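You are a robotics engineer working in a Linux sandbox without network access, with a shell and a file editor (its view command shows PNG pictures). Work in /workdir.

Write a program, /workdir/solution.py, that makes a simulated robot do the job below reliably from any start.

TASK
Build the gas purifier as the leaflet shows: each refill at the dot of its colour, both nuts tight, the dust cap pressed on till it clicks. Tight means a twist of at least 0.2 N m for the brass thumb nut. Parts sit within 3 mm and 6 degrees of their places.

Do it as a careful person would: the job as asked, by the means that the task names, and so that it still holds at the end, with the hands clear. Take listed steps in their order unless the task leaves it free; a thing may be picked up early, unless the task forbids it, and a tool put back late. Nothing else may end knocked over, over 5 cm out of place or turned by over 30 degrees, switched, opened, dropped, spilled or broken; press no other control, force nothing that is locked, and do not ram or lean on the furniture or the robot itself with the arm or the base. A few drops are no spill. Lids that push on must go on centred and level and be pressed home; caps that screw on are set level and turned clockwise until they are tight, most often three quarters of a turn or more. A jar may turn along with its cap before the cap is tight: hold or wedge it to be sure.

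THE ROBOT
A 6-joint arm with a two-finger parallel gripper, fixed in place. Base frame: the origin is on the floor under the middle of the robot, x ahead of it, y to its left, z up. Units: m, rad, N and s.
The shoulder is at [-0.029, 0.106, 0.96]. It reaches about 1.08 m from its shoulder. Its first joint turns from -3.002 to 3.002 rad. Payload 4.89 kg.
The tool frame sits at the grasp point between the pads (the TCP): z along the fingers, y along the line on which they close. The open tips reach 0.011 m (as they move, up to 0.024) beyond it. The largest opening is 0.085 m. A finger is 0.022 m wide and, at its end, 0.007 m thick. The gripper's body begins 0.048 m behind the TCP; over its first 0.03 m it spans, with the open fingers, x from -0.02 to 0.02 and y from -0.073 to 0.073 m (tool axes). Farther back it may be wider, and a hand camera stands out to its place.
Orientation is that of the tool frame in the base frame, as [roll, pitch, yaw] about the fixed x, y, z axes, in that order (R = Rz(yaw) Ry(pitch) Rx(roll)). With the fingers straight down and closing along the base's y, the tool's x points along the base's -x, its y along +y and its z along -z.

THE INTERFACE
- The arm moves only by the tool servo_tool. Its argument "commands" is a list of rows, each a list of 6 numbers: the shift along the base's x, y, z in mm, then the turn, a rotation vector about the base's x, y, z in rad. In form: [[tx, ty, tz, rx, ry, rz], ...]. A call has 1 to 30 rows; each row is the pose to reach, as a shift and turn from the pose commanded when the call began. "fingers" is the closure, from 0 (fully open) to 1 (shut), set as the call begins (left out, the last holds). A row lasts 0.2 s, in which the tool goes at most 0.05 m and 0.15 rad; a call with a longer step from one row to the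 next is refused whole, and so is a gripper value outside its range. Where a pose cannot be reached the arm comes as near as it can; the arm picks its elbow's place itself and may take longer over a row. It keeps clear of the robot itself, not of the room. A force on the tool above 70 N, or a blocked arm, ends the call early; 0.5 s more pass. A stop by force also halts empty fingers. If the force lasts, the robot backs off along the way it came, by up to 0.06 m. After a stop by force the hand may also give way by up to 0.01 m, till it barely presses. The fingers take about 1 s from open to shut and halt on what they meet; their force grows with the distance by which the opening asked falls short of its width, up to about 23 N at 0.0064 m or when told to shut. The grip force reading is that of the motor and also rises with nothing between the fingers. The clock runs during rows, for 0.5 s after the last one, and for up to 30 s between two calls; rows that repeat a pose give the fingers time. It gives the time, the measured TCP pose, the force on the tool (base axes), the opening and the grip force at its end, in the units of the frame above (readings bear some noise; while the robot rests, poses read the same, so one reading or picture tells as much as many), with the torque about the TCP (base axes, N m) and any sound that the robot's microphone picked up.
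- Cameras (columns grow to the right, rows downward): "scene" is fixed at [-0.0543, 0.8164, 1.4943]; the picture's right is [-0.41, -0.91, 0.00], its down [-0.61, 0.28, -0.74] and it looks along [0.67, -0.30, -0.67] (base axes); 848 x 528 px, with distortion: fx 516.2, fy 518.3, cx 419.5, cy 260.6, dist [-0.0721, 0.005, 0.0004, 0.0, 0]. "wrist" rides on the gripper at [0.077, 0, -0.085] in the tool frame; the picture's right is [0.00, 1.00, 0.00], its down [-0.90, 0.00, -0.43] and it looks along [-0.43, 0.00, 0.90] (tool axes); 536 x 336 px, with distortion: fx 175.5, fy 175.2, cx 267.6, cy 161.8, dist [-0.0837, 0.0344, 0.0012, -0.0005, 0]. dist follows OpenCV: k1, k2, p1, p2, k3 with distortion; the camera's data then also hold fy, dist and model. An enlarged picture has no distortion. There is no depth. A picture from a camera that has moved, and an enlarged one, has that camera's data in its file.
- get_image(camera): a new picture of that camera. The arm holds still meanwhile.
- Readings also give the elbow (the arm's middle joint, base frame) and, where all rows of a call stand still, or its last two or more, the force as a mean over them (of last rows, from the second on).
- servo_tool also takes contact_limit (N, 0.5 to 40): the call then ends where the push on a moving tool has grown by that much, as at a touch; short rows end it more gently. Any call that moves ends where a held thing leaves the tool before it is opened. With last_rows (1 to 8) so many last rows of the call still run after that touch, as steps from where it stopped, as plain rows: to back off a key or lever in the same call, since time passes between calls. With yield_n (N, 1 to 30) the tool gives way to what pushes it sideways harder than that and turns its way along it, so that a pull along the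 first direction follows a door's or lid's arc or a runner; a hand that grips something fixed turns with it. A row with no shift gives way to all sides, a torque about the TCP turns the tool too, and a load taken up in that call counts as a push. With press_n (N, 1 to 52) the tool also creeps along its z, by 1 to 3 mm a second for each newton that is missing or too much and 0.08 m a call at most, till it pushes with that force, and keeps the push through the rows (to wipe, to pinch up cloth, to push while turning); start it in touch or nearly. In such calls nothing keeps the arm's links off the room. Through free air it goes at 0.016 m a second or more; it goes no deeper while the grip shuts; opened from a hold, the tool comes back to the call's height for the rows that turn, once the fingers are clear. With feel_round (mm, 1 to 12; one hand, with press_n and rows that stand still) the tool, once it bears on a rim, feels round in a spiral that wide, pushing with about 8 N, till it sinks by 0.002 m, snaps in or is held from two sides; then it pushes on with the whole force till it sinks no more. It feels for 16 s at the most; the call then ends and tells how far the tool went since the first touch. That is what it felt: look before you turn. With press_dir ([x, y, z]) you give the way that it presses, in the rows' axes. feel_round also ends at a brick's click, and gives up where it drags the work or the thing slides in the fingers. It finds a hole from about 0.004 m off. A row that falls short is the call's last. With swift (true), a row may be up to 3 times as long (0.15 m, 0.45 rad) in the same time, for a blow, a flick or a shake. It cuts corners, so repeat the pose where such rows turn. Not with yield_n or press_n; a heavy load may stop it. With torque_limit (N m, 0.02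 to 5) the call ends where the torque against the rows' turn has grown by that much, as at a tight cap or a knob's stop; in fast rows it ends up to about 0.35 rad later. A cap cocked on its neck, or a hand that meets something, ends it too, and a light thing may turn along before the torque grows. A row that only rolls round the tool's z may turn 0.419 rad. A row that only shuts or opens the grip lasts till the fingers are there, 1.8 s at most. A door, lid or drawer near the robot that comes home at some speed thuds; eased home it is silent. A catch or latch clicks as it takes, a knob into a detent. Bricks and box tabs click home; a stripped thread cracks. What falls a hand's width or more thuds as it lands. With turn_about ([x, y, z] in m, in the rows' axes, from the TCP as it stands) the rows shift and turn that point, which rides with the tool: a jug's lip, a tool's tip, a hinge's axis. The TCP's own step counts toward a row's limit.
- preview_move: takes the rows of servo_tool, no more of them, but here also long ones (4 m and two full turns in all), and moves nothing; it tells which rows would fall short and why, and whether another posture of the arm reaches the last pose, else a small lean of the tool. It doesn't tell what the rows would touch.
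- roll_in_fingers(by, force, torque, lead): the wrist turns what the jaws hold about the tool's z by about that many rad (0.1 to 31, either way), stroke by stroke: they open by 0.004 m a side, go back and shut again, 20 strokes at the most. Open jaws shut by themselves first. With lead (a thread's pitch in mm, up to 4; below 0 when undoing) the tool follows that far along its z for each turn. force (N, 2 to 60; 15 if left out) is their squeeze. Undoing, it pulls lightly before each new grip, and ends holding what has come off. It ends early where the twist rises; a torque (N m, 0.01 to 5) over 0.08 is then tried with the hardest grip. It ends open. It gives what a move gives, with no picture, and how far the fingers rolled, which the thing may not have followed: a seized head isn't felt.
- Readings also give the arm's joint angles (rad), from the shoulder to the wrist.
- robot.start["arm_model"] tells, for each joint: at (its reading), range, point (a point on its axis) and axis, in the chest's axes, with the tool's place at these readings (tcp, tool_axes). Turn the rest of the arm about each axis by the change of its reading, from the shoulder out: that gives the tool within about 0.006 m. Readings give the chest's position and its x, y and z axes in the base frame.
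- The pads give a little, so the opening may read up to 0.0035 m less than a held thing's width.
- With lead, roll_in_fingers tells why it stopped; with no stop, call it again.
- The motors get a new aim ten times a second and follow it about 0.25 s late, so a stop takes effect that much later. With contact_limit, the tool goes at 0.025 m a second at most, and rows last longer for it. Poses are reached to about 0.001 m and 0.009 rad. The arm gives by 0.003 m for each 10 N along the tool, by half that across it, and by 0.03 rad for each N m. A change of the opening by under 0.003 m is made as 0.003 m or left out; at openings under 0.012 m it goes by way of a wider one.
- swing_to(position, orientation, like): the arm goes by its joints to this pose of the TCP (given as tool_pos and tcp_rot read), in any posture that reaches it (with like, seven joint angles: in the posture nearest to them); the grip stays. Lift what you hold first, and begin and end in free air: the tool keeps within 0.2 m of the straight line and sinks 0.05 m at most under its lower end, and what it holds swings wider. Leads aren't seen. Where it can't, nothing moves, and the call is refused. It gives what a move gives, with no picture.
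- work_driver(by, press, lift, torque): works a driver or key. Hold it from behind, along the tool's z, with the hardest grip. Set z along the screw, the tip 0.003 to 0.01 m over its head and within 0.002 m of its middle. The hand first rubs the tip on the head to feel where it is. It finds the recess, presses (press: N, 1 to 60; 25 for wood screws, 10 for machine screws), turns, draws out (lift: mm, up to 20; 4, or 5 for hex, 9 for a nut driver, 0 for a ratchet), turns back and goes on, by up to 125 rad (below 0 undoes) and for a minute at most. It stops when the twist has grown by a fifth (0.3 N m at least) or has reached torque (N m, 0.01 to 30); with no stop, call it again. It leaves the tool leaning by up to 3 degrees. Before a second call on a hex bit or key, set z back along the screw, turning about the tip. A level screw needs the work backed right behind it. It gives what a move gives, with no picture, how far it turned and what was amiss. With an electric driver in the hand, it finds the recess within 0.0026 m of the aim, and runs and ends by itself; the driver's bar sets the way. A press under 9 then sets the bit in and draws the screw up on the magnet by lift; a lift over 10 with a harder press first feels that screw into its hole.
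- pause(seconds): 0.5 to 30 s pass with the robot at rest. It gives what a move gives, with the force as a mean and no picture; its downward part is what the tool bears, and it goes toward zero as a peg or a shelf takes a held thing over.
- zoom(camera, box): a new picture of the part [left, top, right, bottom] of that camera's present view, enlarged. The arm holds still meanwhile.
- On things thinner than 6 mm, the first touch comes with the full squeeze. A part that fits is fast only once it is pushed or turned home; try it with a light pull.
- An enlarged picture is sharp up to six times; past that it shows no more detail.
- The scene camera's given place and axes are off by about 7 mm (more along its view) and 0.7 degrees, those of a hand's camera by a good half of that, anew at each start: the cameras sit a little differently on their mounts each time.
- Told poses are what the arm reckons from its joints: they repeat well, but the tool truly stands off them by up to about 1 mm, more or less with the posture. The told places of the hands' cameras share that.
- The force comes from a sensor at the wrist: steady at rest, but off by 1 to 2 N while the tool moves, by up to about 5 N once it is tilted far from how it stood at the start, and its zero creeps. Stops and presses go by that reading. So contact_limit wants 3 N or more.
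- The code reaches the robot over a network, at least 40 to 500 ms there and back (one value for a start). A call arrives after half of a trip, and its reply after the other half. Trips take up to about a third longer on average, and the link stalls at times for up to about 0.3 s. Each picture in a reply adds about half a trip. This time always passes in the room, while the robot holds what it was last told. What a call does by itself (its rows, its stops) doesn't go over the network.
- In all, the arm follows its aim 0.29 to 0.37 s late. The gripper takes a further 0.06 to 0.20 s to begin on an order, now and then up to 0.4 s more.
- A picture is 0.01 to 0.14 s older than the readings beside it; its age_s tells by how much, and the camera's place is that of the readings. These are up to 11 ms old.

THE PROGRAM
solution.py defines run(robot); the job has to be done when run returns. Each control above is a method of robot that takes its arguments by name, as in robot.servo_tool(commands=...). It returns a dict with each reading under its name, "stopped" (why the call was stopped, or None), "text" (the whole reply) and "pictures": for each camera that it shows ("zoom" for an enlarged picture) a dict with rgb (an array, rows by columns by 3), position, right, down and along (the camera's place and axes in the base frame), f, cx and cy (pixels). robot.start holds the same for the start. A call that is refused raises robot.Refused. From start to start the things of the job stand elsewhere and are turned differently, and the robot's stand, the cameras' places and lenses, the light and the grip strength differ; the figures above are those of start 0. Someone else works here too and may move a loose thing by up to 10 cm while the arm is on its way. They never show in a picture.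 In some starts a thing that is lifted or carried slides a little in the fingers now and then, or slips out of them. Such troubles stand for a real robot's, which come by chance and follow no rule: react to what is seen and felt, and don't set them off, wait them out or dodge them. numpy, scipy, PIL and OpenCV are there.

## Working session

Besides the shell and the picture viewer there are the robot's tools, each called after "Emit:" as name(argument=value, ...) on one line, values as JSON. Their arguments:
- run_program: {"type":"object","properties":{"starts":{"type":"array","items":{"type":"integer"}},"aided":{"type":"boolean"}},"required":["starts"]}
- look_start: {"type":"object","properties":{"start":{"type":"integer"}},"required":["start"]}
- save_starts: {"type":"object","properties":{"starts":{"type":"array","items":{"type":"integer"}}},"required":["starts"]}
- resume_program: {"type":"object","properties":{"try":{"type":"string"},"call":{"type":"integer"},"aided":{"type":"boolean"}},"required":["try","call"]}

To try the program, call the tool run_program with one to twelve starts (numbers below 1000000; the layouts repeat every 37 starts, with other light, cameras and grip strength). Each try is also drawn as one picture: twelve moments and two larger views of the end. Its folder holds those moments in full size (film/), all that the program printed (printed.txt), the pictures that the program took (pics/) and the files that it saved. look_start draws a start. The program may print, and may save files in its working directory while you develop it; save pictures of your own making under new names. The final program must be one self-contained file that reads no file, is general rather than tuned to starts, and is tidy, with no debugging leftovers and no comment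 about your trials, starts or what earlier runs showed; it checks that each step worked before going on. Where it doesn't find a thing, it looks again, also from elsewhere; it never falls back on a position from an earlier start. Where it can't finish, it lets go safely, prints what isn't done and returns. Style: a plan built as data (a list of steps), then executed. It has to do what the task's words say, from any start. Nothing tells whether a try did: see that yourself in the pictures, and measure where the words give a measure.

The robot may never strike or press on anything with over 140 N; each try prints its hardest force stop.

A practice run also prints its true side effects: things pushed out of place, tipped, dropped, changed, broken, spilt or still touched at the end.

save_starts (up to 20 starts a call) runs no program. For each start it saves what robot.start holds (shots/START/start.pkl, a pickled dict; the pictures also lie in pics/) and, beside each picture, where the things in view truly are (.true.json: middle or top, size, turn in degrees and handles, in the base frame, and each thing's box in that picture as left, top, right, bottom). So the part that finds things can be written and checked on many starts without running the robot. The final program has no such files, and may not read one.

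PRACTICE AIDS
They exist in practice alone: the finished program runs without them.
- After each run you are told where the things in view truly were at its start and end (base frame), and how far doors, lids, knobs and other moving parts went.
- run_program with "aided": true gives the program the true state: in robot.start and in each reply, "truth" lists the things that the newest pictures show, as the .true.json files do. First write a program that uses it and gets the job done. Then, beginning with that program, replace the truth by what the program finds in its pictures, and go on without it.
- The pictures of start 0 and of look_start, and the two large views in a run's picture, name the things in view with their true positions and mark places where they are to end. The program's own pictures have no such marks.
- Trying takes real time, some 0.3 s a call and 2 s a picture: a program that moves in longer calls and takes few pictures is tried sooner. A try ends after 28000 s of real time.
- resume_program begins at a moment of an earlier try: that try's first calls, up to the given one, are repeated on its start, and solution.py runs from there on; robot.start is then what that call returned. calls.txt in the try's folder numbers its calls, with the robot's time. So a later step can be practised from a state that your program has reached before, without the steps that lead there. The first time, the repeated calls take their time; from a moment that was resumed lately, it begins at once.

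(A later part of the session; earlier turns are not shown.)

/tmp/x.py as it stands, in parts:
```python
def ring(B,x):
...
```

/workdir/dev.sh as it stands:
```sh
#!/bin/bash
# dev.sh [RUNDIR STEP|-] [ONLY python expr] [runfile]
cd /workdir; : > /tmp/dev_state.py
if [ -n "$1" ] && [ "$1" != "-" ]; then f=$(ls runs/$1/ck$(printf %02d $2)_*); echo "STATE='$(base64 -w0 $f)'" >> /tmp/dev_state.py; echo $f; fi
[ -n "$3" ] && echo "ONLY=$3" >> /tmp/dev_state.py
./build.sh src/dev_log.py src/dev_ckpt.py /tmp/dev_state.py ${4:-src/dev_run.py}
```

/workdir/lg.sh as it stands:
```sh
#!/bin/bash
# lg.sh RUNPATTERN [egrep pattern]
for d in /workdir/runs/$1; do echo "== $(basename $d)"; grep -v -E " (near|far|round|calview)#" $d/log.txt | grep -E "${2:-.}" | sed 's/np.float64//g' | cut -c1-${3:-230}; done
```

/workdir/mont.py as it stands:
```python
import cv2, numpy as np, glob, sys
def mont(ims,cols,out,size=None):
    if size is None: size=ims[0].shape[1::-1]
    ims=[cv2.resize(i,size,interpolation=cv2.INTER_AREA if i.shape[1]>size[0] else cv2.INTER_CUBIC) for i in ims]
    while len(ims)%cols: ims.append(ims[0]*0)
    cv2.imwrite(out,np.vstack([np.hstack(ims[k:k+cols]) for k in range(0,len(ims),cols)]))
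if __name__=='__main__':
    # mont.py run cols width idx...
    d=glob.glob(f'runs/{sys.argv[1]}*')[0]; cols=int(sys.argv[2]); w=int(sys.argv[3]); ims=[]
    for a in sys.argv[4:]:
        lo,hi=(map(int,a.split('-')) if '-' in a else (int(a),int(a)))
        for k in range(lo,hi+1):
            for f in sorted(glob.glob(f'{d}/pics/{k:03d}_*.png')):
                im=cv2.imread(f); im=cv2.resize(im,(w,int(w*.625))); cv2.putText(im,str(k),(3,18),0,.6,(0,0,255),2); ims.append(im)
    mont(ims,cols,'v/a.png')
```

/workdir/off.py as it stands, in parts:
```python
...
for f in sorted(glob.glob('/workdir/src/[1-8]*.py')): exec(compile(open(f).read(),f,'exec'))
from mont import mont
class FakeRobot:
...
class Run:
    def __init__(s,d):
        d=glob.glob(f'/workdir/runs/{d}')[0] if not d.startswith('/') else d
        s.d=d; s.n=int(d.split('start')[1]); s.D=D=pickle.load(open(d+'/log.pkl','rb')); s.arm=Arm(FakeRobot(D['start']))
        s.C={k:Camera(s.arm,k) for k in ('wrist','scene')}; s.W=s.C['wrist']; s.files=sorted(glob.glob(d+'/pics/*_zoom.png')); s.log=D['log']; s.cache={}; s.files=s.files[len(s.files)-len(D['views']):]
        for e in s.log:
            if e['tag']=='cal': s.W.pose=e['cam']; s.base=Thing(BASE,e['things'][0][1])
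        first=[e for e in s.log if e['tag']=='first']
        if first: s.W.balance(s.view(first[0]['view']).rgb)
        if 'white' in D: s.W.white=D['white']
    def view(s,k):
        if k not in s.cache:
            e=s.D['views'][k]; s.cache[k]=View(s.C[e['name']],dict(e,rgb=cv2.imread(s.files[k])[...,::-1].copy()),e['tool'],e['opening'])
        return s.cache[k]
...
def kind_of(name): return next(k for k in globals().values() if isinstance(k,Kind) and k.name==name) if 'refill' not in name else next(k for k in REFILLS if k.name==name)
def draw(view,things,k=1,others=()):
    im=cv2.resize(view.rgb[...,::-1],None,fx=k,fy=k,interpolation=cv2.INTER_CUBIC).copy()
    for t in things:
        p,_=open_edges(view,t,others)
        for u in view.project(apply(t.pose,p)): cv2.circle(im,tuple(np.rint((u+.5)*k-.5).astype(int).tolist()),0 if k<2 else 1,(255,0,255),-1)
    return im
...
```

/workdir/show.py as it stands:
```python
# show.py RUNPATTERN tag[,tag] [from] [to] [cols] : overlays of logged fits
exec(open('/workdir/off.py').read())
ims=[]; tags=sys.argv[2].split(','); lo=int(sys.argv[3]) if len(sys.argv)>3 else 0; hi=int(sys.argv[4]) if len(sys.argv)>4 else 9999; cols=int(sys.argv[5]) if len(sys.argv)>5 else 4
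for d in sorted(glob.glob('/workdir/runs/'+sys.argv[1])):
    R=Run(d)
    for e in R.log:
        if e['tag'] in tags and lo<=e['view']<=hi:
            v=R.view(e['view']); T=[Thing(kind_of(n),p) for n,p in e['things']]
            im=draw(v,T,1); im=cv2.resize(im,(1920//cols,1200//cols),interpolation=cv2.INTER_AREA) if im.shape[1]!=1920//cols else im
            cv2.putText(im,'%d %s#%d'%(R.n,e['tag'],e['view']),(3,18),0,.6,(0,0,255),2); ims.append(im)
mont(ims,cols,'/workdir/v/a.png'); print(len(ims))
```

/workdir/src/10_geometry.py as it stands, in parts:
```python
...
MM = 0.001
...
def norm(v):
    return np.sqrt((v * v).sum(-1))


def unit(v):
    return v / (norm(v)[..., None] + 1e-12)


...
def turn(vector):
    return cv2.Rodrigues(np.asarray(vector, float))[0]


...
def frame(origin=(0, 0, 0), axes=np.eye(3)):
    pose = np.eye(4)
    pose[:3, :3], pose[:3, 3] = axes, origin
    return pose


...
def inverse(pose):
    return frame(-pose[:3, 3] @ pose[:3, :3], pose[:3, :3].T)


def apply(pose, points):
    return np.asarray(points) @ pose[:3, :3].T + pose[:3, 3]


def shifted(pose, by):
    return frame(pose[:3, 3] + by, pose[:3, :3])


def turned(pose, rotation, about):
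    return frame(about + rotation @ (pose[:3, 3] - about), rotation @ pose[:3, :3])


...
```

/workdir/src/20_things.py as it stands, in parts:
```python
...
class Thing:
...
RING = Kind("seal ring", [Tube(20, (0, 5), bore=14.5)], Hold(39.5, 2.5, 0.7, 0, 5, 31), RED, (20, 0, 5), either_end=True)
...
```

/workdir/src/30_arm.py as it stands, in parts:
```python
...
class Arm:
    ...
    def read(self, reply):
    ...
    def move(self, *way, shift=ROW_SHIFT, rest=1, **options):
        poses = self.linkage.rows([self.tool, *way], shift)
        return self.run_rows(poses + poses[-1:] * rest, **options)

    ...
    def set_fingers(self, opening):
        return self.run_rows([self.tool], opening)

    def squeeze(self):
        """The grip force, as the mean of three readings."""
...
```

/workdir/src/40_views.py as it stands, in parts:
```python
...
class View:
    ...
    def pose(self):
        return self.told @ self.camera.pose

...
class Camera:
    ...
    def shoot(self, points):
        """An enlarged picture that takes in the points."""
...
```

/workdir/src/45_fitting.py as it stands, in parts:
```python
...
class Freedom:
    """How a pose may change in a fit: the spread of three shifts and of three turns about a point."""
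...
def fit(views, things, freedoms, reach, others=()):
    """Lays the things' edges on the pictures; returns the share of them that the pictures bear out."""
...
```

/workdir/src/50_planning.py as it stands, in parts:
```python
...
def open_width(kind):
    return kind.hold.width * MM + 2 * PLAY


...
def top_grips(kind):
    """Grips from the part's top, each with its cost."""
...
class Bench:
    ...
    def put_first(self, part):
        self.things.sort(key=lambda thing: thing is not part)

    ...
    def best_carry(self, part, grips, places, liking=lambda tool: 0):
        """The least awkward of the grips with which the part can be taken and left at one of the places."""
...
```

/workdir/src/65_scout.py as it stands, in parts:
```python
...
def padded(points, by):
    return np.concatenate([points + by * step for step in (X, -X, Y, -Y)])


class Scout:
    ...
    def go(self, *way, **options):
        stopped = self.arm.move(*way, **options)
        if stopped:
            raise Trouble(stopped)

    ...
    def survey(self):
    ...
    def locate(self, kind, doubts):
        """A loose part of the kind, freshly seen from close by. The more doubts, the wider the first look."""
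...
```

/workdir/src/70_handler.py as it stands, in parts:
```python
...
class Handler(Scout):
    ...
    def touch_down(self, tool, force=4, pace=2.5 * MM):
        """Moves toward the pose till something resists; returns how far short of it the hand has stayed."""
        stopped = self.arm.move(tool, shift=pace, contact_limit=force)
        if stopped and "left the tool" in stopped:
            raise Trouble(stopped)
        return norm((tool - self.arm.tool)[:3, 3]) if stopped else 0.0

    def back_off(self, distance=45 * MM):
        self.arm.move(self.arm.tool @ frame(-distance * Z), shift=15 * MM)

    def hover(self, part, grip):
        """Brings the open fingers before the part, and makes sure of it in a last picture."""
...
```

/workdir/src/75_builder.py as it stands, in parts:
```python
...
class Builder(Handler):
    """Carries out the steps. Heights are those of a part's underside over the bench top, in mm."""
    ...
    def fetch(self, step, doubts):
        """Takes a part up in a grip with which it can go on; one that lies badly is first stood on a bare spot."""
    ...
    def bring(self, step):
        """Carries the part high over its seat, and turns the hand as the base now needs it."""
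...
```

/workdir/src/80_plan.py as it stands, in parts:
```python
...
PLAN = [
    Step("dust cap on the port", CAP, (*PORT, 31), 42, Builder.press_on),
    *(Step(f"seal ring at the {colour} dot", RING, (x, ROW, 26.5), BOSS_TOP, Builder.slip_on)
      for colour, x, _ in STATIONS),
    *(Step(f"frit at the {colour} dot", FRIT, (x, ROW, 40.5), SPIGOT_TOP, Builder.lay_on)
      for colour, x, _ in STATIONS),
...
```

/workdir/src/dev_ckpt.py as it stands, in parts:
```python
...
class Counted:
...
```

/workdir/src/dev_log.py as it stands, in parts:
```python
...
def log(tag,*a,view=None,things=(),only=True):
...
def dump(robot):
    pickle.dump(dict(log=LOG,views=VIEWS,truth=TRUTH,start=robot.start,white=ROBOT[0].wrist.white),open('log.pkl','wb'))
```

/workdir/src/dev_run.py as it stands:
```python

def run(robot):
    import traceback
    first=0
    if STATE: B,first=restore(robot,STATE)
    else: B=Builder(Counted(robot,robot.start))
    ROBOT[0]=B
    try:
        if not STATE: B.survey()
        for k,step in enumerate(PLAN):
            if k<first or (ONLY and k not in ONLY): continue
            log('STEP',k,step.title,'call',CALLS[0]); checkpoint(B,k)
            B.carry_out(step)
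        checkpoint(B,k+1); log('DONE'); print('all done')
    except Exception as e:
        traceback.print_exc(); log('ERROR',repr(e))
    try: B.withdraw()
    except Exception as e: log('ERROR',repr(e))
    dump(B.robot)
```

```bash
cd /workdir && for r in 024_start2 025_start0 025_start2 028_start4 029_start1 029_start2 027_start4; do echo == $r; cat runs/$r/log.txt | grep -v -E "found|base#|seek|carry|part#|sight|first|cal#|near#|far#|round#|calview" | cut -c1-130 | head -40; done; grep -n "def ring" -A45 runs/029_start1/solution.py | cut -c1-220 | head -70
```

```text
== 024_start2
  50.2 STEP 1 seal ring at the blue dot call 42
  88.2 down None [0.51 -0.46 0.60]
  89.8 grip 40.10 40.40 [-0.20 1.00 0.80]
  91.4 raise [-0.08 0.21 6.20] 18.70 40.90 [0.20 -0.80 -0.10]
  93.0 load#25 0.41 [-0.95 -0.58 -0.05] [-0.04 -1.32 -0.82] 18.70
  99.8 load#27 0.18 [1.09 -0.25 -0.01] [0.17 -2.56 0.14] 35.30
 101.7 entry [-0.02 -0.31 16.93]
 103.3 insert None [0.10 -0.03 11.13] [0.30 -0.40 0.60] [0.05 0.03 0.01]
 104.9 sprung#29 40.80
 106.7 guide None [-0.08 0.28 1.43] [1.30 -0.20 -0.30]
 109.5 check#30 0.92 0.84 [-0.38 0.28 -0.96]
 109.5 STEP 2 seal ring at the green dot call 69
 123.0 down None [-0.29 -0.06 0.09]
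 124.6 grip 38.40 40.20 [0.60 0.40 0.60]
 126.4 raise [0.40 0.22 6.01] 18.50 41.10 [0.30 -0.70 0.40]
 127.9 load#35 0.75 [-0.62 -0.49 -0.02] [0.01 -2.30 -0.51] 18.50
 134.4 load#37 0.25 [0.57 0.33 0.05] [-0.04 2.37 0.06] 7.90
 136.2 entry [-0.78 -0.13 25.94]
 137.5 insert stopped in row 3:  [-0.78 -0.13 25.74] [0.20 -0.20 3.00] [-0.06 0.07 0.01]
 139.9 sprung#39 41.50
 142.5 guide None [-0.25 0.07 0.84] [0.70 -0.90 0.20]
 145.2 check#40 0.35 0.57 [0.60 0.81 0.00]
 145.2 STEP 3 seal ring at the black dot call 96
 157.7 down None [-0.54 0.05 0.46]
 159.9 grip 39.60 39.70 [0.40 0.10 0.70]
 161.5 raise [0.01 0.35 6.94] 18.70 40.70 [0.50 -0.80 2.60]
 163.1 load#45 0.77 [-0.35 -0.24 0.03] [-0.46 4.72 -2.27] 18.70
 165.5 heard heard: thud
 165.5 TROUBLE stopped in row 7: the held thing left the tool; the commanded pose is now the measured one
 168.6 STEP 4 frit at the blue dot call 113
 183.7 down None [-0.44 0.28 0.20]
 185.3 grip 24.70 40.30 [0.80 -0.50 0.00]
 186.8 load#50 0.68 [0.08 -0.24 0.00] [0.10 -1.94 0.00] 24.70
 194.6 load#52 0.53 [-0.72 -0.09 -0.02] [-0.28 -1.58 -0.04] 24.70
 196.5 entry [-0.08 0.48 24.28]
 200.2 insert None [-0.65 0.10 -1.72] [1.70 2.00 2.50] [0.18 0.09 -0.01]
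 200.2 load#54 0.70 [-0.74 -0.66 -0.06] [1.98 -7.60 0.20] 24.70
 203.3 check#55 0.73 0.80 [-0.38 -0.79 1.08]
 203.3 STEP 5 frit at the green dot call 137
 218.6 down None [-0.19 0.46 0.00]
== 025_start0
  49.8 STEP 1 seal ring at the blue dot call 42
  85.9 TROUBLE no grip
  92.5 STEP 2 seal ring at the green dot call 50
  97.8 TROUBLE no grip
 102.3 STEP 3 seal ring at the black dot call 58
 107.8 TROUBLE no grip
== 025_start2
  52.5 STEP 1 seal ring at the blue dot call 42
  89.1 TROUBLE no grip
  95.3 STEP 2 seal ring at the green dot call 50
 100.9 TROUBLE no grip
 105.3 STEP 3 seal ring at the black dot call 58
 111.1 TROUBLE no grip
== 028_start4
 193.6 yaws [(-180, 4.5), (-170, 3.8), (-160, 3.1), (-150, 3.0), (-140, 3.0), (-130, 3.0), (-120, 6.4), (-60, 6.9), (-50, 3.6), (3
 193.6 yaw -130
 207.2 before#1 [-0.37 0.37 52.13]
 210.3 touch#2 stopped in row 10: t [-0.11 -0.28 38.03] [0.10 -0.80 0.00]
 213.1 press#3 [0.41 -1.04 32.33] [0.80 0.30 8.40]
 214.8 after#4 
 214.8 yaws [(-180, 3.3), (-170, 3.2), (-160, 1.3), (-150, 1.3), (-140, 1.2), (-130, 1.2), (-120, 1.2), (-110, 1.2), (-100, 1.3), 
 214.8 yaw -130
 220.0 before#6 [0.01 -0.02 51.35]
 223.4 touch#7 stopped in row 11: t [0.85 -0.76 34.35] [0.80 0.00 0.00]
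 226.2 press#8 [0.54 -0.78 30.25] [3.00 0.40 7.90]
 227.8 after#9 
 227.8 yaws [(-150, 3.8), (-140, 4.7), (-60, 6.6), (-50, 3.4), (-40, 3.5), (-10, 4.7), (0, 5.2), (10, 4.7), (20, 3.7), (30, 3.7), 
 227.8 yaw 140
 234.9 before#11 [-0.37 -0.11 51.99]
 238.7 touch#12 stopped in row 13: t [0.30 -0.16 30.19] [0.40 -0.70 0.40]
 241.5 press#13 [0.39 -0.12 30.19] [-1.40 -2.60 7.80]
 243.1 after#14 
== 029_start1
  54.1 STEP 0
  99.0 down [-0.10 -0.95 -0.74] 50.30 0.00 [-0.20 0.20 0.50] 
 100.3 grip [-0.20 -0.95 -0.74] 38.80 19.30 [-0.20 0.00 0.80] 
 101.4 raise#25 [-0.20 0.85 4.26] 29.30 0.10 [-0.40 0.20 0.30] LEFT
 103.0 back [-0.30 -0.25 1.56] 29.30 0.00 [-0.60 -0.60 0.60] 
 104.8 lift#26 [0.30 0.75 29.96] 29.30 0.00 [-0.40 -0.10 0.10] 
 112.6 over#29 [292.70 -260.85 55.76] 29.30 0.10 [-0.30 -0.20 0.00] 
 116.0 round [293.00 -261.95 36.56] 29.30 0.00 [-0.40 -0.60 0.00] 
 118.6 free#30 
 122.7 level None [-0.78 0.16 42.44]
 125.4 home [-0.14 -0.18 27.38] [-0.30 -0.80 0.40]
 126.6 check#31 
 126.6 STEP 1
 139.3 down [0.08 0.46 -0.84] 50.30 0.10 [0.00 0.40 0.50] 
 140.7 grip [0.08 0.46 -0.84] 40.10 21.30 [-0.30 0.00 0.60] 
 141.8 raise#36 [-0.52 -0.44 3.86] 30.80 2.40 [-1.90 0.30 0.10] LEFT
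 143.7 lift#37 [-0.02 0.26 29.56] 30.00 1.10 [0.10 -0.20 0.00] 
 149.8 over#40 [269.48 -155.44 57.76] 30.00 1.50 [-0.10 -0.40 0.50] 
 153.1 round [269.18 -155.54 38.66] 29.30 0.10 [-1.10 0.00 0.50] 
 155.7 free#41 
 159.8 level stopped in row 9:  [0.70 -0.72 44.98]
 162.4 home [1.17 -1.15 43.05] [0.10 1.60 3.90]
 163.6 check#42 
 163.6 STEP 2
 177.3 down [-0.18 0.12 0.06] 50.00 0.00 [-0.40 -0.20 0.10] 
 178.6 grip [-0.18 0.12 0.06] 40.10 19.00 [-0.60 0.00 0.00] 
 180.7 raise#47 [0.72 -1.28 5.26] 28.30 2.90 [2.10 -2.30 2.90] 
 182.2 back [0.62 -1.08 4.56] 27.20 0.00 [-0.50 -0.40 0.30] 
 183.9 lift#48 [0.02 0.12 30.26] 30.00 0.10 [-0.30 -0.50 -0.40] 
 191.7 over#51 [243.92 -44.68 58.56] 30.00 0.00 [-0.90 -0.40 -0.20] 
 195.0 round [244.12 -44.18 39.66] 30.00 0.10 [0.10 -0.40 0.30] 
 197.6 free#52 
 201.5 level None [0.31 -0.05 41.98]
 204.3 home [0.92 0.28 31.13] [-0.40 0.20 0.70]
 205.5 check#53 
== 029_start2
  50.9 STEP 0
  95.0 down [0.28 0.34 -0.43] 50.40 0.10 [0.00 -0.60 0.70] 
  96.6 grip [0.28 0.34 -0.43] 40.10 38.60 [0.00 -0.60 0.50] 
  97.6 raise#25 [0.48 -0.16 4.77] 29.50 1.80 [0.90 0.20 2.40] LEFT
  99.0 back [0.68 -0.66 4.77] 29.30 0.60 [0.70 -0.70 0.90] 
 100.8 lift#26 [-0.52 0.14 29.57] 29.30 0.10 [1.00 -0.30 0.30] 
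 108.1 over#29 [253.48 -87.06 58.57] 29.30 0.00 [0.00 -0.60 -0.50] 
 111.5 round [253.98 -87.16 39.67] 29.30 0.00 [0.90 -0.60 0.20] 
 114.1 free#30 
 118.0 level None [0.22 0.16 42.08]
 120.6 home [0.10 -0.11 29.62] [1.20 -0.90 0.50]
 121.8 check#31 
 121.8 STEP 1
 134.9 down [-0.19 0.23 -0.53] 49.90 0.00 [0.40 1.00 0.20] 
 137.0 grip [-0.19 0.23 -0.53] 38.40 40.30 [0.50 0.70 0.20] 
 138.1 raise#36 [-0.69 0.63 5.17] 28.10 0.70 [-0.80 -0.20 2.30] LEFT
 140.0 lift#37 [0.31 0.33 29.97] 28.10 0.00 [0.90 -0.30 0.30] 
 147.9 over#40 [329.61 -192.17 59.17] 28.10 0.00 [0.80 -0.50 1.00] 
 151.3 round [330.81 -192.47 40.67] 28.10 0.00 [1.10 0.00 1.00] 
 153.8 free#41 
 158.1 level None [0.42 0.07 42.01]
 160.6 home [0.34 -0.33 26.33] [0.90 -0.30 1.00]
 161.8 check#42 
 161.8 STEP 2
 174.8 down [-0.09 -0.07 -0.03] 49.90 0.00 [0.50 -0.60 0.70] 
 176.4 grip [-0.19 -0.07 -0.03] 40.10 35.20 [0.60 -0.40 0.90] 
 178.1 raise#47 [1.11 -0.37 4.47] 28.10 0.80 [1.90 -1.30 1.40] LEFT
 179.6 back [1.11 -0.57 3.97] 28.10 0.00 [0.60 0.00 0.10] 
 181.4 lift#48 [0.41 -0.27 30.37] 28.10 0.00 [0.50 -0.70 -0.10] 
 186.9 over#51 [252.91 -142.37 57.57] 28.10 0.10 [1.40 -0.20 -0.20] 
 190.4 round [252.91 -142.37 38.87] 28.10 0.10 [0.60 -0.40 0.50] 
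 193.0 free#52 
 196.9 level None [-0.08 0.42 42.15]
 199.5 home [0.01 0.60 29.67] [1.30 -0.10 0.70]
 200.7 check#53 
== 027_start4
 201.6 ERROR Trouble('stopped in row 3: the force on the tool passed its limit at 101 N (the readings are from after the stop); th
1604:def ring(B,x,W,again):
1605-    A=B.arm; part=B.choose(RING); seat=frame(np.array([x,ROW,PLATE])*MM)
1606-    places=[shifted(p,.007*Z) for p in spins(RING,B.base.pose@seat) if p[2,2]>0]
1607-    c=B.bench.best_carry(part,top_grips(RING,0),places,lambda tool: 1.5*(1+tool[:3,0]@B.base.pose[:3,1]))
1608-    seat=inverse(B.base.pose)@shifted(c.left,-.007*Z); part.pose=c.taken; tool=part.pose@c.grip
1609-    B.travel(tool@frame(-.025*Z),.05); v=B.wrist.shoot(padded(part.corners,.01))
1610-    fit([v],[part],[Freedom(part,(.003,.003,.0005,0,0,0),part.middle)],.003,B.bench.things)
1611-    part.pose[2,3]=B.bench.top+.0152; tool=part.pose@c.grip
1612-    def st(tag,pic=True): log(tag,(A.tool-tool)[:3,3]/MM,A.opening/MM,A.reply['grasp_force'],A.force,'LEFT'*('left the' in str(A.reply['stopped'])),view=B.wrist.shoot(padded(apply(A.tool@inverse(c.grip),RING.corners
1613-    B.go(tool@frame(-.009*Z),rest=0); A.move(tool,shift=.004,contact_limit=5); st('down',0)
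1614-    A.set_fingers(W*MM); st('grip',0)
1615-    A.run_rows([shifted(tool,.004*Z)]*3); st('raise')
1616-    if abs(A.opening/MM-W)>1.5: raise Trouble('jam')
1617-    if again: A.move(shifted(tool,.0015*Z),shift=.002,contact_limit=4); st('back',0)
1618-    B.load,B.grip=part,inverse(shifted(part.pose,.0038*Z))@A.tool
1619-    A.move(shifted(tool,.03*Z),shift=.008); st('lift')
1620-    def at(h): return shifted(B.base.pose@seat,(h-PLATE)*MM*Z)@B.grip
1621-    def off(): return (inverse(B.base.pose@frame(seat[:3,3]))@A.tool@inverse(B.grip))[:3,3]/MM
1622-    B.travel(at(190)); B.check_base(); B.go(at(SPIGOT_TOP+12)); B.check_base(); st('over')
1623-    A.move(at(SPIGOT_TOP-7),shift=.002,contact_limit=5); st('round',0)
1624-    if A.opening>.037:
1625-        T=Thing(RING,A.tool@inverse(B.grip)); v=B.wrist.shoot(padded(T.corners,.008)); ax=A.tool[:3,:3]; b=T.pose
1626-        sh=fit([v],[T],[Freedom(T,(.002,.001,.002,.05,.1,0),T.middle,ax,ax)],.003); B.grip=inverse(T.pose)@A.tool
1627-        log('load',sh,(T.pose-b)[:3,3]@ax/MM,turn_vector(T.pose[:3,:3]@b[:3,:3].T)@ax/DEG,view=v,things=[T])
1628-        tip=(fingertip(.04)+(inverse(T.pose)@A.tool)[2,3]*-1)/MM
1629-        B.go(at(BOSS_TOP+5),shift=.004)
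1630-        s=A.move(at(PLATE+max(tip,0)+1),shift=.002,contact_limit=4); log('insert',s and s[:18],tip,off())
1631-    A.set_fingers(.05); B.load=None; B.go(shifted(A.tool,.03*Z)); part.built_in=True; part.pose=B.base.pose@seat
1632-    pts=padded(part.corners,.012); log('free',view=B.wrist.shoot(pts),things=[part])
1633-    R=A.tool[:3,:3]
1634-    def tips(h,w): return frame(apply(B.base.pose,np.array([x,ROW,h])*MM)+fingertip(w*MM)*Z,axes_from(R[:,0],-Z))
1635-    def h(): return (apply(inverse(B.base.pose),A.tool[:3,3])-[x*MM,ROW*MM,fingertip(A.opening)])/MM
1636-    B.go(tips(58,18),opening=.018); s=A.move(tips(42,18),shift=.002,contact_limit=3); log('level',s and s[:18],h())
1637-    A.run_rows([A.tool]*8,.029,press_n=5); log('home',h(),A.force)
1638-    B.go(tips(60,29)); log('check',view=B.wrist.shoot(pts),things=[part])
1639-def run(robot):
1640-    import traceback
1641-    if STATE: B,first=restore(robot,STATE)
1642-    else: B=Builder(Counted(robot,robot.start))
1643-    ROBOT[0]=B
1644-    try:
1645-        if not STATE: B.survey()
1646-        for k,x in enumerate(COLUMNS):
1647-            log('STEP',k); checkpoint(B,k+1)
1648-            try: ring(B,x,29.5,k!=1)
1649-            except Trouble as e: log('TROUBLE',e); B.load=None; B.arm.set_fingers(.05); B.arm.move(shifted(B.arm.tool,.05*Z))
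```

```bash
cd /workdir && for s in 1 2; do ./lg.sh "032_start$s" | grep -v -E "found" | awk '/STEP 4 /{p=1} p' | grep -v "base#" | cut -c1-170 | head -$((s==1?92:0)); done;  ./lg.sh "032_start2" | awk '/STEP 9 /{p=1} p' | head -24 | cut -c1-170
```

```text
 715.3 STEP 4 frit at the blue dot call 448
 726.0 seek#135 frit 1.65 ((0.93), 0.77, True) [0.96 -1.44 -0.07] 13.09 0.00
 726.0 carry ((1.2312518240024546), 5, -140)
 730.5 hover#137 0.91 0.90 [-0.67 -1.32 0.15]
 733.3 down 0.00
 734.7 grip 24.90 21.40 [0.20 -0.20 1.20]
 738.8 heard heard: thud
 738.8 TROUBLE stopped in row 10: the held thing left the tool; the commanded pose is now the measured one
 798.2 seek#153 frit 1.52 ((0.94), 0.64, True) [-0.56 0.32 -0.66] -0.74 0.00
 798.2 carry ((1.2477452095347659), 5, -140)
 801.5 hover#155 0.83 0.93 [-1.51 -0.12 0.05]
 804.3 down 0.00
 805.7 grip 24.30 21.70 [0.20 -0.50 0.60]
 811.3 load#157 0.78 [0.78 0.63 0.49 0.45 0.32 0.27] [0.21 -0.11 0.00] [-0.00 0.10 -0.00] 24.30
 815.1 load#158 0.80 [0.80 0.70 0.48 0.39 0.19 0.22] [0.20 -0.14 -0.06] [-0.00 0.04 -0.00] 24.30
 817.3 lined [-0.15 0.05 23.69]
 820.5 lower [0.05 0.33 -0.51] [0.30 0.10 1.20] [0.00 -0.03 0.03]
 827.4 top -1.19 [0.70 0.20 1.70]
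 828.5 STEP 5 frit at the green dot call 518
 835.3 seek#161 frit 1.59 ((0.94), 0.68, True) [-1.16 -0.11 -0.62] 12.68 0.00
 835.3 carry ((0.7593882803273813), 0, -100)
 837.9 hover#163 0.90 0.79 [-0.84 -1.27 0.06]
 840.7 down 0.00
 842.0 grip 24.90 21.30 [0.20 0.00 1.50]
 847.7 load#165 0.80 [0.80 0.45 0.41 0.39 0.18 0.11] [-0.12 -0.08 -0.01] [0.01 -0.00 0.00] 24.90
 851.7 load#166 0.83 [0.83 0.42 0.40 0.37 0.19 0.16] [-0.35 -0.24 -0.09] [-0.01 0.06 -0.00] 24.90
 853.8 lined [0.26 0.25 22.69]
 856.9 lower [-0.35 -0.08 -0.41] [0.20 0.20 0.80] [-0.03 0.01 0.01]
 863.4 top -0.62 [0.40 -0.50 1.20]
 864.6 STEP 6 frit at the black dot call 544
 871.9 seek#169 frit 1.64 ((0.93), 0.79, True) [-1.13 -0.12 -0.92] 13.09 0.00
 871.9 carry ((2.456554996171496), 5, -50)
 874.7 hover#171 0.90 0.88 [-0.75 -1.36 0.11]
 877.4 down 0.00
 878.9 grip 23.60 22.30 [0.50 -0.20 0.80]
 885.7 load#173 0.79 [0.79 0.48 0.49 0.49 0.33 0.26] [0.08 -0.08 -0.01] [0.00 -0.04 0.00] 23.60
 889.7 load#174 0.81 [0.81 0.40 0.51 0.45 0.24 0.21] [0.11 -0.10 -0.06] [-0.00 -0.06 -0.00] 23.60
 891.7 lined [-0.29 -0.11 23.04]
 894.9 lower [0.13 -0.46 -1.16] [0.90 0.40 0.90] [-0.06 0.10 0.04]
 901.5 top -1.47 [1.00 0.20 1.40]
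 902.6 STEP 7 blue refill at its dot call 570
 911.5 seek#177 blue refill 1.56 ((0.98), 0.63, True) [-0.59 -0.87 -1.22] 6.95 0.00
 911.5 carry ((0.8838564302255579), 0, -150)
 914.1 hover#179 0.80 0.83 [-0.53 -0.11 0.30]
 917.9 down 0.00
 919.3 grip 23.90 21.30 [0.70 0.00 1.40]
 923.9 load#181 0.82 [0.82 0.80 0.63 0.40 0.33 0.49] [0.73 -0.19 0.50] [-0.02 -0.41 0.00] 23.60
 928.0 load#182 0.85 [0.85 0.82 0.57 0.43 0.43 0.63] [0.75 -0.22 0.52] [0.06 -0.42 0.00] 23.60
 930.0 lined [-0.36 0.29 14.65]
 932.4 lower [-0.28 0.23 -1.05] [0.30 -0.10 1.80] [0.01 0.02 0.02]
 938.9 top -1.38 [0.40 0.40 1.30]
 940.1 STEP 8 green refill at its dot call 596
 946.3 seek#185 green refill 1.53 ((0.99), 0.58, True) [-0.58 -1.48 2.11] 7.77 0.00
 946.3 carry ((1.9120719998325164), -5, -100)
 950.5 hover#187 0.73 0.85 [-0.73 0.67 -0.37]
 954.5 down 0.00
 955.9 grip 23.90 22.00 [0.00 0.40 1.30]
 963.2 load#189 0.84 [0.84 0.80 0.35 0.39 0.52 0.54] [0.66 -0.16 0.48] [-0.08 -0.73 0.01] 23.90
 967.4 load#190 0.89 [0.89 0.82 0.43 0.41 0.44 0.58] [0.75 -0.13 0.55] [-0.09 -0.53 0.01] 23.90
 969.6 lined [-0.04 0.10 14.21]
 971.3 lower [-0.16 1.30 9.11] [0.00 1.10 1.20] [-0.05 0.16 0.04]
 974.4 feel 0]] | stopped in row 8: it sank and bears again, or is held from two sides; the commanded pose is now the measured one
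 975.6 lower [-0.52 1.33 -0.29] [0.60 0.50 2.00] [-0.03 0.03 0.02]
 982.4 top -1.22 [0.30 -0.10 1.80]
 983.5 STEP 9 black refill at its dot call 624
 990.8 seek#193 black refill 1.08 ((0.63), 0.54, True) [-1.54 -1.10 2.39] 7.48 0.00
 990.8 carry ((1.0653408134740336), 0, -150)
 994.1 hover#195 0.78 0.43 [-0.06 -0.37 -0.26]
 997.9 down 0.00
 999.3 grip 23.60 21.30 [0.10 0.40 1.10]
1005.2 load#197 0.88 [0.88 0.84 0.65 0.36 0.50 0.50] [0.34 -0.08 0.53] [-0.29 -0.35 -0.00] 23.60
1009.7 load#198 0.84 [0.84 0.81 0.35 0.38 0.52 0.56] [0.36 -0.17 0.51] [-0.18 -0.35 -0.00] 23.60
1012.0 lined [0.19 -0.21 14.53]
1014.4 lower [0.43 -0.28 -0.47] [0.30 0.30 1.60] [0.02 -0.01 0.02]
1021.3 top -6.49 [0.50 0.00 1.30]
1022.5 TROUBLE the top of the black refill is -6 mm off
1031.4 seek#201 black refill 0.74 ((0.6), 0.3, False) [147.92 -172.54 -44.35] 12.47 123.83
1127.0 TROUBLE no loose black refill is to be seen
1245.3 TROUBLE no loose black refill is to be seen
1362.5 TROUBLE no loose black refill is to be seen
1472.0 TROUBLE no loose black refill is to be seen
1578.6 TROUBLE no loose black refill is to be seen
1689.6 TROUBLE no loose black refill is to be seen
1715.4 ERROR Trouble('7 attempts have failed')
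 656.3 STEP 9 black refill at its dot call 448
 662.1 seek#114 black refill 1.15 ((0.76), 0.43, True) [-0.70 1.19 -0.32] 5.13 0.00
 662.1 carry ((10.143832927563032), -15, -150)
 667.1 hover#116 0.72 0.45 [1.88 0.61 0.46]
 670.9 down 0.00
 672.5 grip 23.50 40.80 [2.10 -0.60 2.80]
 677.4 base#117 0.41 [1.00 1.00 1.00] [0.48 -0.86 -0.00] -2.60
 677.4 base#117 1.00 [1.00 1.00 1.00] [0.46 -0.85 -0.04] -0.47
 677.4 load#118 0.76 [0.76 0.44 0.28 0.30 0.40 0.31] [-0.25 0.36 -0.30] [0.21 0.44 -0.06] 23.50
 681.9 load#119 0.84 [0.84 0.52 0.39 0.38 0.51 0.44] [-0.17 0.24 -0.43] [0.37 0.46 -0.10] 23.50
 681.9 base#120 0.22 [1.00 1.00 1.00] [0.38 0.11 -0.01] -2.29
 681.9 base#120 1.00 [1.00 1.00 1.00] [0.35 0.56 0.24] 0.90
 684.3 lined [-2.61 -1.77 15.00]
 686.7 lower [-2.47 -1.28 -0.80] [2.10 -0.80 2.40] [0.16 0.27 -0.03]
 689.5 heard heard: thud, thud
 693.5 top -6.20 [2.40 -0.40 1.80]
 694.7 TROUBLE the top of the black refill is -6 mm off
 704.6 seek black refill not found
 737.1 found clamp bar 1.39 [751.57 205.66 783.57] 3.58
 737.1 found thumb nut 1.72 [856.40 236.49 765.01] 0.00
 737.1 found thumb nut 1.70 [759.54 314.08 765.29] 0.00
 737.1 found sleeve head 1.62 [800.95 397.11 772.33] 0.00
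 737.1 found sleeve head 1.60 [858.10 307.48 772.77] 0.00
 737.1 found sleeve head 1.58 [911.11 254.60 772.80] 0.00
```

```bash
cd /workdir && grep -n "" runs/032_start2/calls.txt | sed -n 455,475p | cut -c1-260; python3 show.py '032_start2' hover,load,base 116 120 4; cp v/a.png v/b.png; python3 - <<'E'
exec(open('/workdir/off.py').read())
ims=[]
R=Run('032_start1')
for e in R.log:
    if 195<=e['view']<=203 and e['tag'] in('hover','load','base','round'):
        v=R.view(e['view']); im=cv2.resize(draw(v,[Thing(kind_of(n),p) for n,p in e['things']]),(480,300)); cv2.putText(im,'%s#%d'%(e['tag'],e['view']),(3,18),0,.6,(0,0,255),2); ims.append(im)
b=cv2.imread('v/b.png'); mont(ims[:8],4,'v/a.png'); a=cv2.imread('v/a.png'); cv2.imwrite('v/a.png',np.vstack([b[:,:1920],a[:,:1920]]))
E
```

```text
455:455 667.1 s servo_tool
456:456 667.2 s zoom
457:457 668.3 s servo_tool
458:458 670.9 s servo_tool
459:459 672.5 s servo_tool
460:460 673.9 s servo_tool
461:461 677.4 s servo_tool
462:462 677.5 s zoom
463:463 677.9 s zoom
464:464 679.9 s servo_tool
465:465 681.9 s servo_tool
466:466 682.0 s zoom
467:467 682.5 s zoom
468:468 684.3 s servo_tool
469:469 686.7 s servo_tool
470:470 687.9 s servo_tool
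471:471 689.5 s servo_tool
472:472 691.1 s servo_tool
473:473 693.5 s servo_tool
474:474 694.7 s servo_tool
475:475 695.8 s servo_toolTraceback (most recent call last):
  File "/workdir/show.py", line 5, in <module>
    R=Run(d)
  File "<string>", line 9, in __init__
  File "/workdir/src/30_arm.py", line 125, in __init__
    self.read(robot.start)
    ~~~~~~~~~^^^^^^^^^^^^^
  File "/workdir/src/30_arm.py", line 134, in read
    log("heard", sounds, only=bool(sounds))
    ^^^
NameError: name 'log' is not defined. Did you mean: 'lo'?
Traceback (most recent call last):
  File "<stdin>", line 3, in <module>
  File "<string>", line 9, in __init__
  File "/workdir/src/30_arm.py", line 125, in __init__
    self.read(robot.start)
    ~~~~~~~~~^^^^^^^^^^^^^
  File "/workdir/src/30_arm.py", line 134, in read
    log("heard", sounds, only=bool(sounds))
    ^^^
NameError: name 'log' is not defined
```

View /workdir/v/a.png

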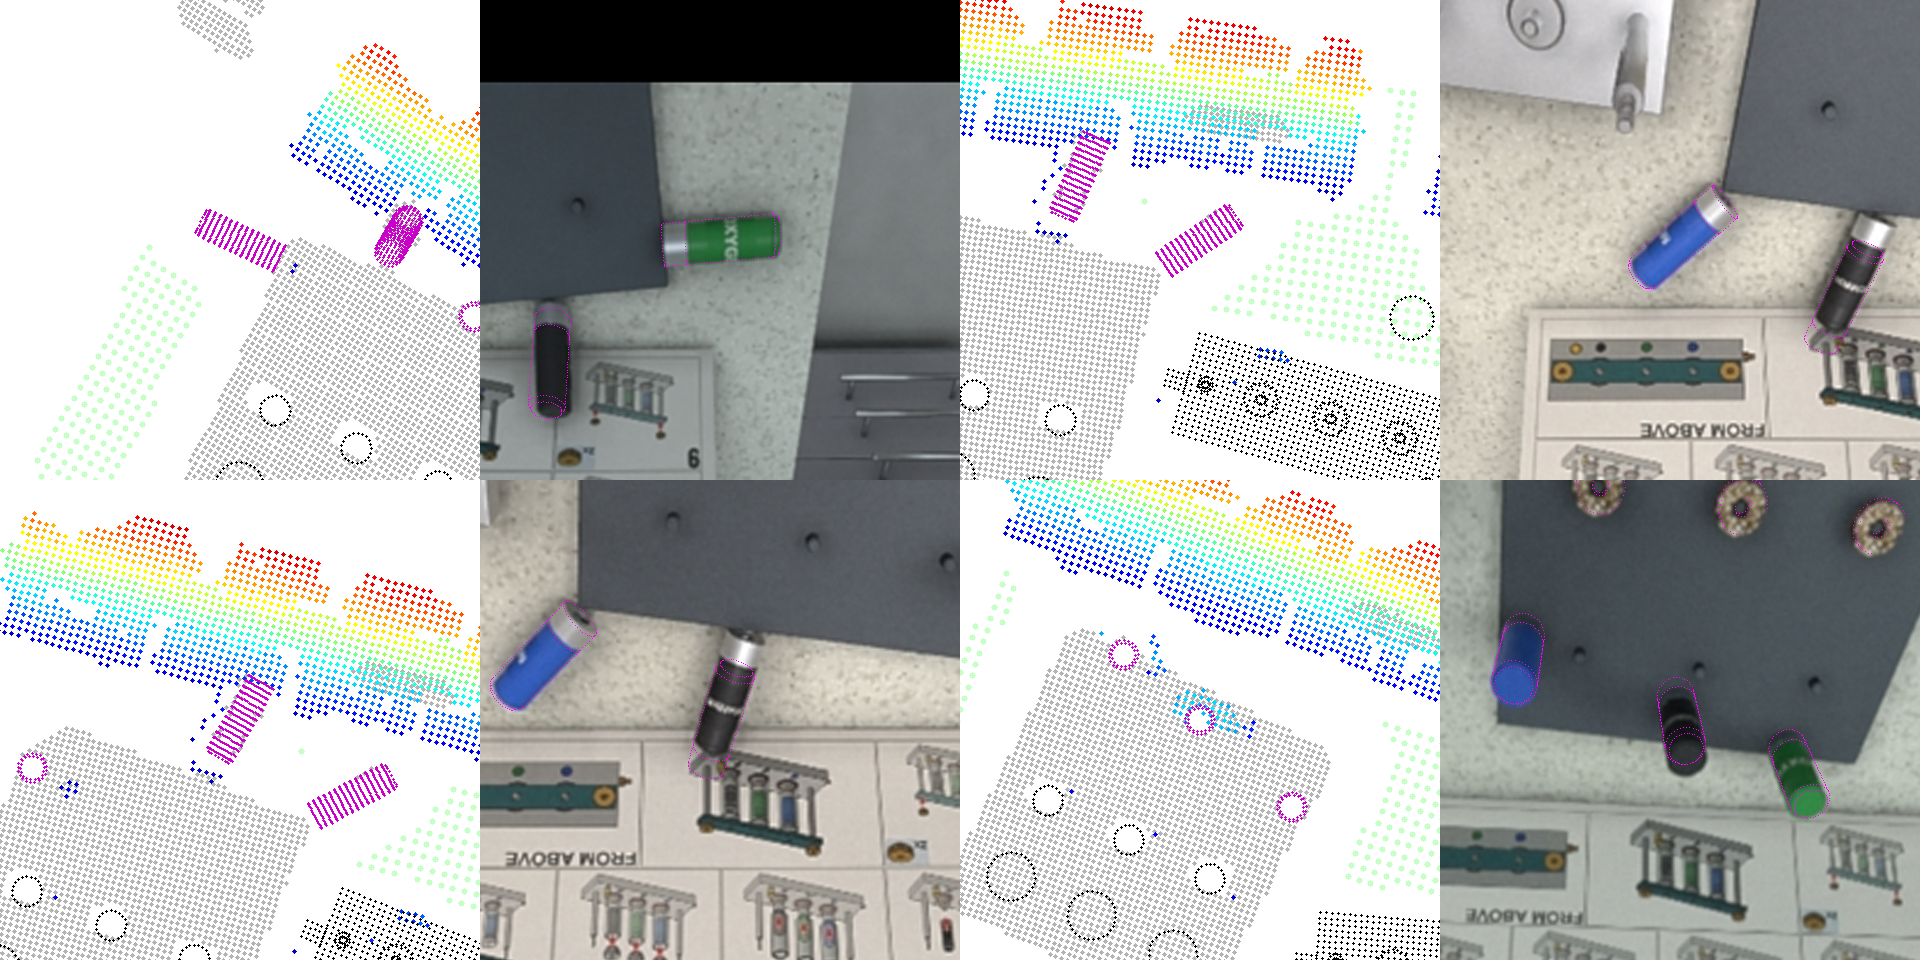

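```bash
cd /workdir && sed -i 's/^from mont import mont/from mont import mont\nlog=lambda *a,**k:None/' off.py && cat > seq.py <<'E'
# seq.py RUN lo hi [cols] : all logged views in order, with overlays
exec(open('/workdir/off.py').read())
ims=[]; a=sys.argv[1:]; cols=4
while a:
    R=Run(a[0]); lo,hi=int(a[1]),int(a[2]); a=a[3:]; last={}
    for e in R.log:
        if lo<=e['view']<=hi and (e['things'] or e['view'] not in last): last[e['view']]=e
    for k,e in sorted(last.items()):
        v=R.view(k); im=cv2.resize(draw(v,[Thing(kind_of(n),p) for n,p in e['things']]),(480,300),interpolation=cv2.INTER_AREA); cv2.putText(im,'%d %s#%d'%(R.n,e['tag'],k),(3,18),0,.6,(0,0,255),2); ims.append(im)
mont(ims,cols,'v/a.png')
E
python3 seq.py 032_start2 116 123 032_start1 195 202
```

```text
(no output)
```

View /workdir/v/a.png

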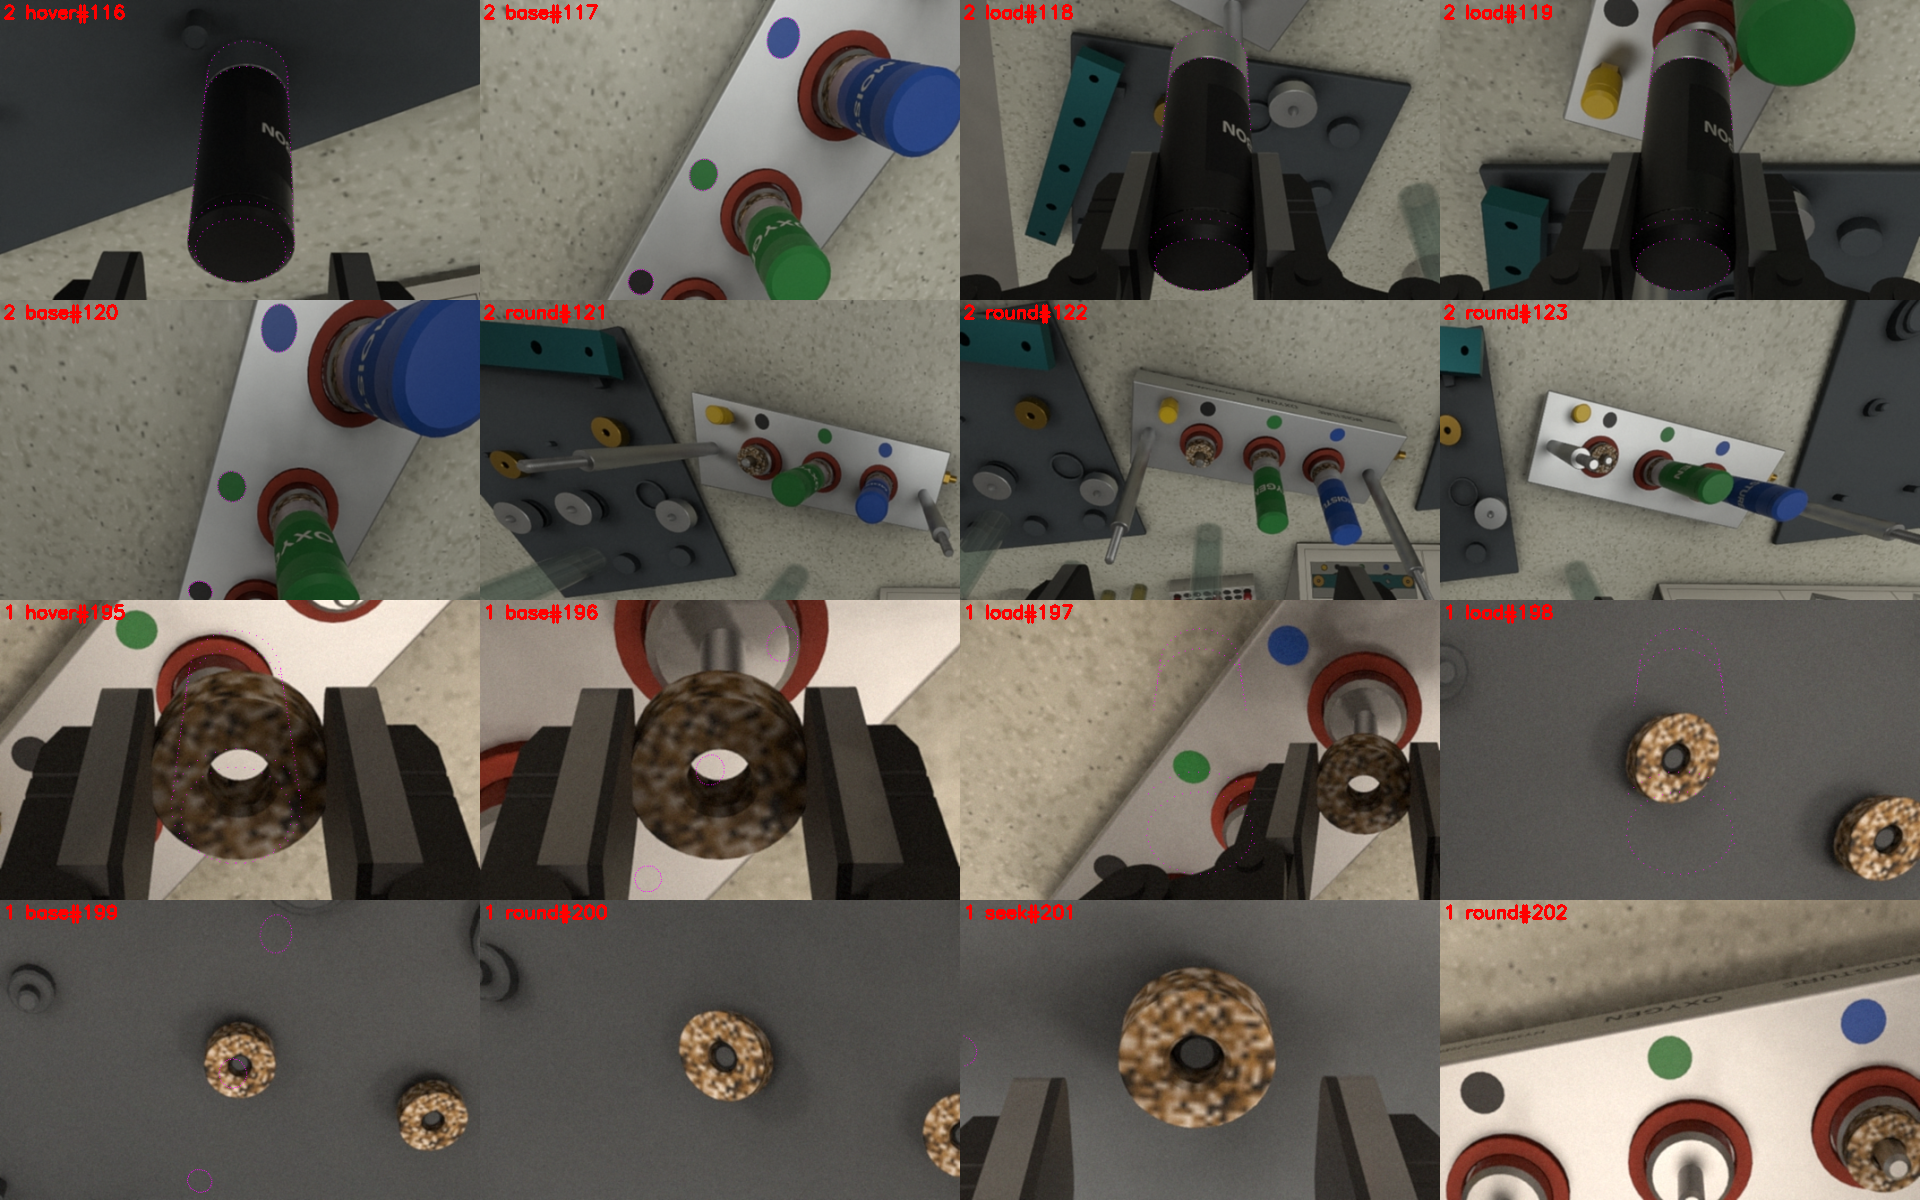

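```bash
cd /workdir && sed -i "s|s.files=sorted(glob.glob(d+'/pics/\*_zoom.png')); s.log|s.files=sorted(glob.glob(d+'/pics/*_zoom.png'),key=lambda f:int(f.split('/')[-1].split('_')[0])); s.log|" off.py && cat > src/dev_x.py <<'E'

def snap(B,tag,pts):
    log(tag,B.arm.opening/MM,B.arm.force,view=B.wrist.shoot(padded(pts,.02))); log(tag+'S',view=B.scene.shoot(padded(pts,.04)))
def _let_go(B):
    part, B.load = B.load, None
    part.pose = B.arm.tool @ inverse(B.grip)
    snap(B,'before',part.corners); B.arm.set_fingers(open_width(part.kind)); snap(B,'open',part.corners)
    B.back_off(); snap(B,'off',part.corners); B.bench.put_first(part); return part
Builder.let_go=_let_go
def ringtest(B,variants):
    A=B.arm; ring=B.locate(RING,0); c=B.bench.best_carry(ring,top_grips(RING),[ring.pose]); ring.pose=c.taken; B.hover(ring,c.grip); home=ring.pose.copy()
    for W,L,pace in variants:
        tool=home@c.grip@frame(.006*Z); B.touch_down(tool,5,.004); low=A.tool
        A.set_fingers(W*MM); o0,f0=A.opening,A.reply['grasp_force']
        s=A.move(shifted(low,L*MM*Z),shift=pace*MM,rest=2); o1,f1=A.opening,A.squeeze()
        s2=A.move(shifted(low,.02*Z),shift=.004); o2,f2=A.opening,A.squeeze(); up=A.tool
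        pts=padded(apply(shifted(home,.02*Z),RING.corners),.015); v=B.wrist.shoot(pts)
        log('lift',(W,L,pace),np.array([o0,o1,o2])/MM,np.array([f0,f1,f2]),s and 'LEFT',s2 and 'LEFT2',view=v)
        side=turned(shifted(up,.03*Z-.04*unit((up[:3,3]-A.linkage.root)*[1,1,0])),turn(.5*Z),up[:3,3])
        s=A.move(side,up,side,up,side,up); v=B.wrist.shoot(pts); log('shaken',A.opening/MM,A.squeeze(),s and 'LEFT',view=v)
        s=A.move(shifted(low,.0005*Z),shift=.002,contact_limit=4); log('back',(A.tool-low)[2,3]/MM,A.opening/MM,A.reply['grasp_force'],s and s[:40])
        A.set_fingers(.05); B.go(shifted(low,.03*Z)); v=B.wrist.shoot(padded(apply(home,RING.corners),.012)); T=Thing(RING,home)
        sh=fit([v],[T],[Freedom(T,(.003,.003,.0003,0,0,0),T.middle)],.003); log('home',sh,(T.pose-home)[:3,3]/MM,view=v,things=[T])
        if sh<.55 or norm((T.pose-home)[:3,3])>.002: break
    ring.built_in=True
def run(robot):
    import traceback
    B=ROBOT[0]=Builder(Counted(robot,robot.start))
    try:
        B.survey()
        V=[(35.5,5.5,1),(37,5.5,1),(35.5,5.5,3),(37,5.5,3)]
        for k in range(3): log('RING',k); ringtest(B,V[k:]+V[:k])
        for k in (6,9): log('STEP',k); B.fetch(PLAN[k],0); B.bring(PLAN[k]); PLAN[k].action(B,PLAN[k])
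    except Exception as e:
        traceback.print_exc(); log('ERROR',repr(e))
    dump(B.robot)
E
./dev.sh - - "" src/dev_x.py
```

```text
(no output)
```

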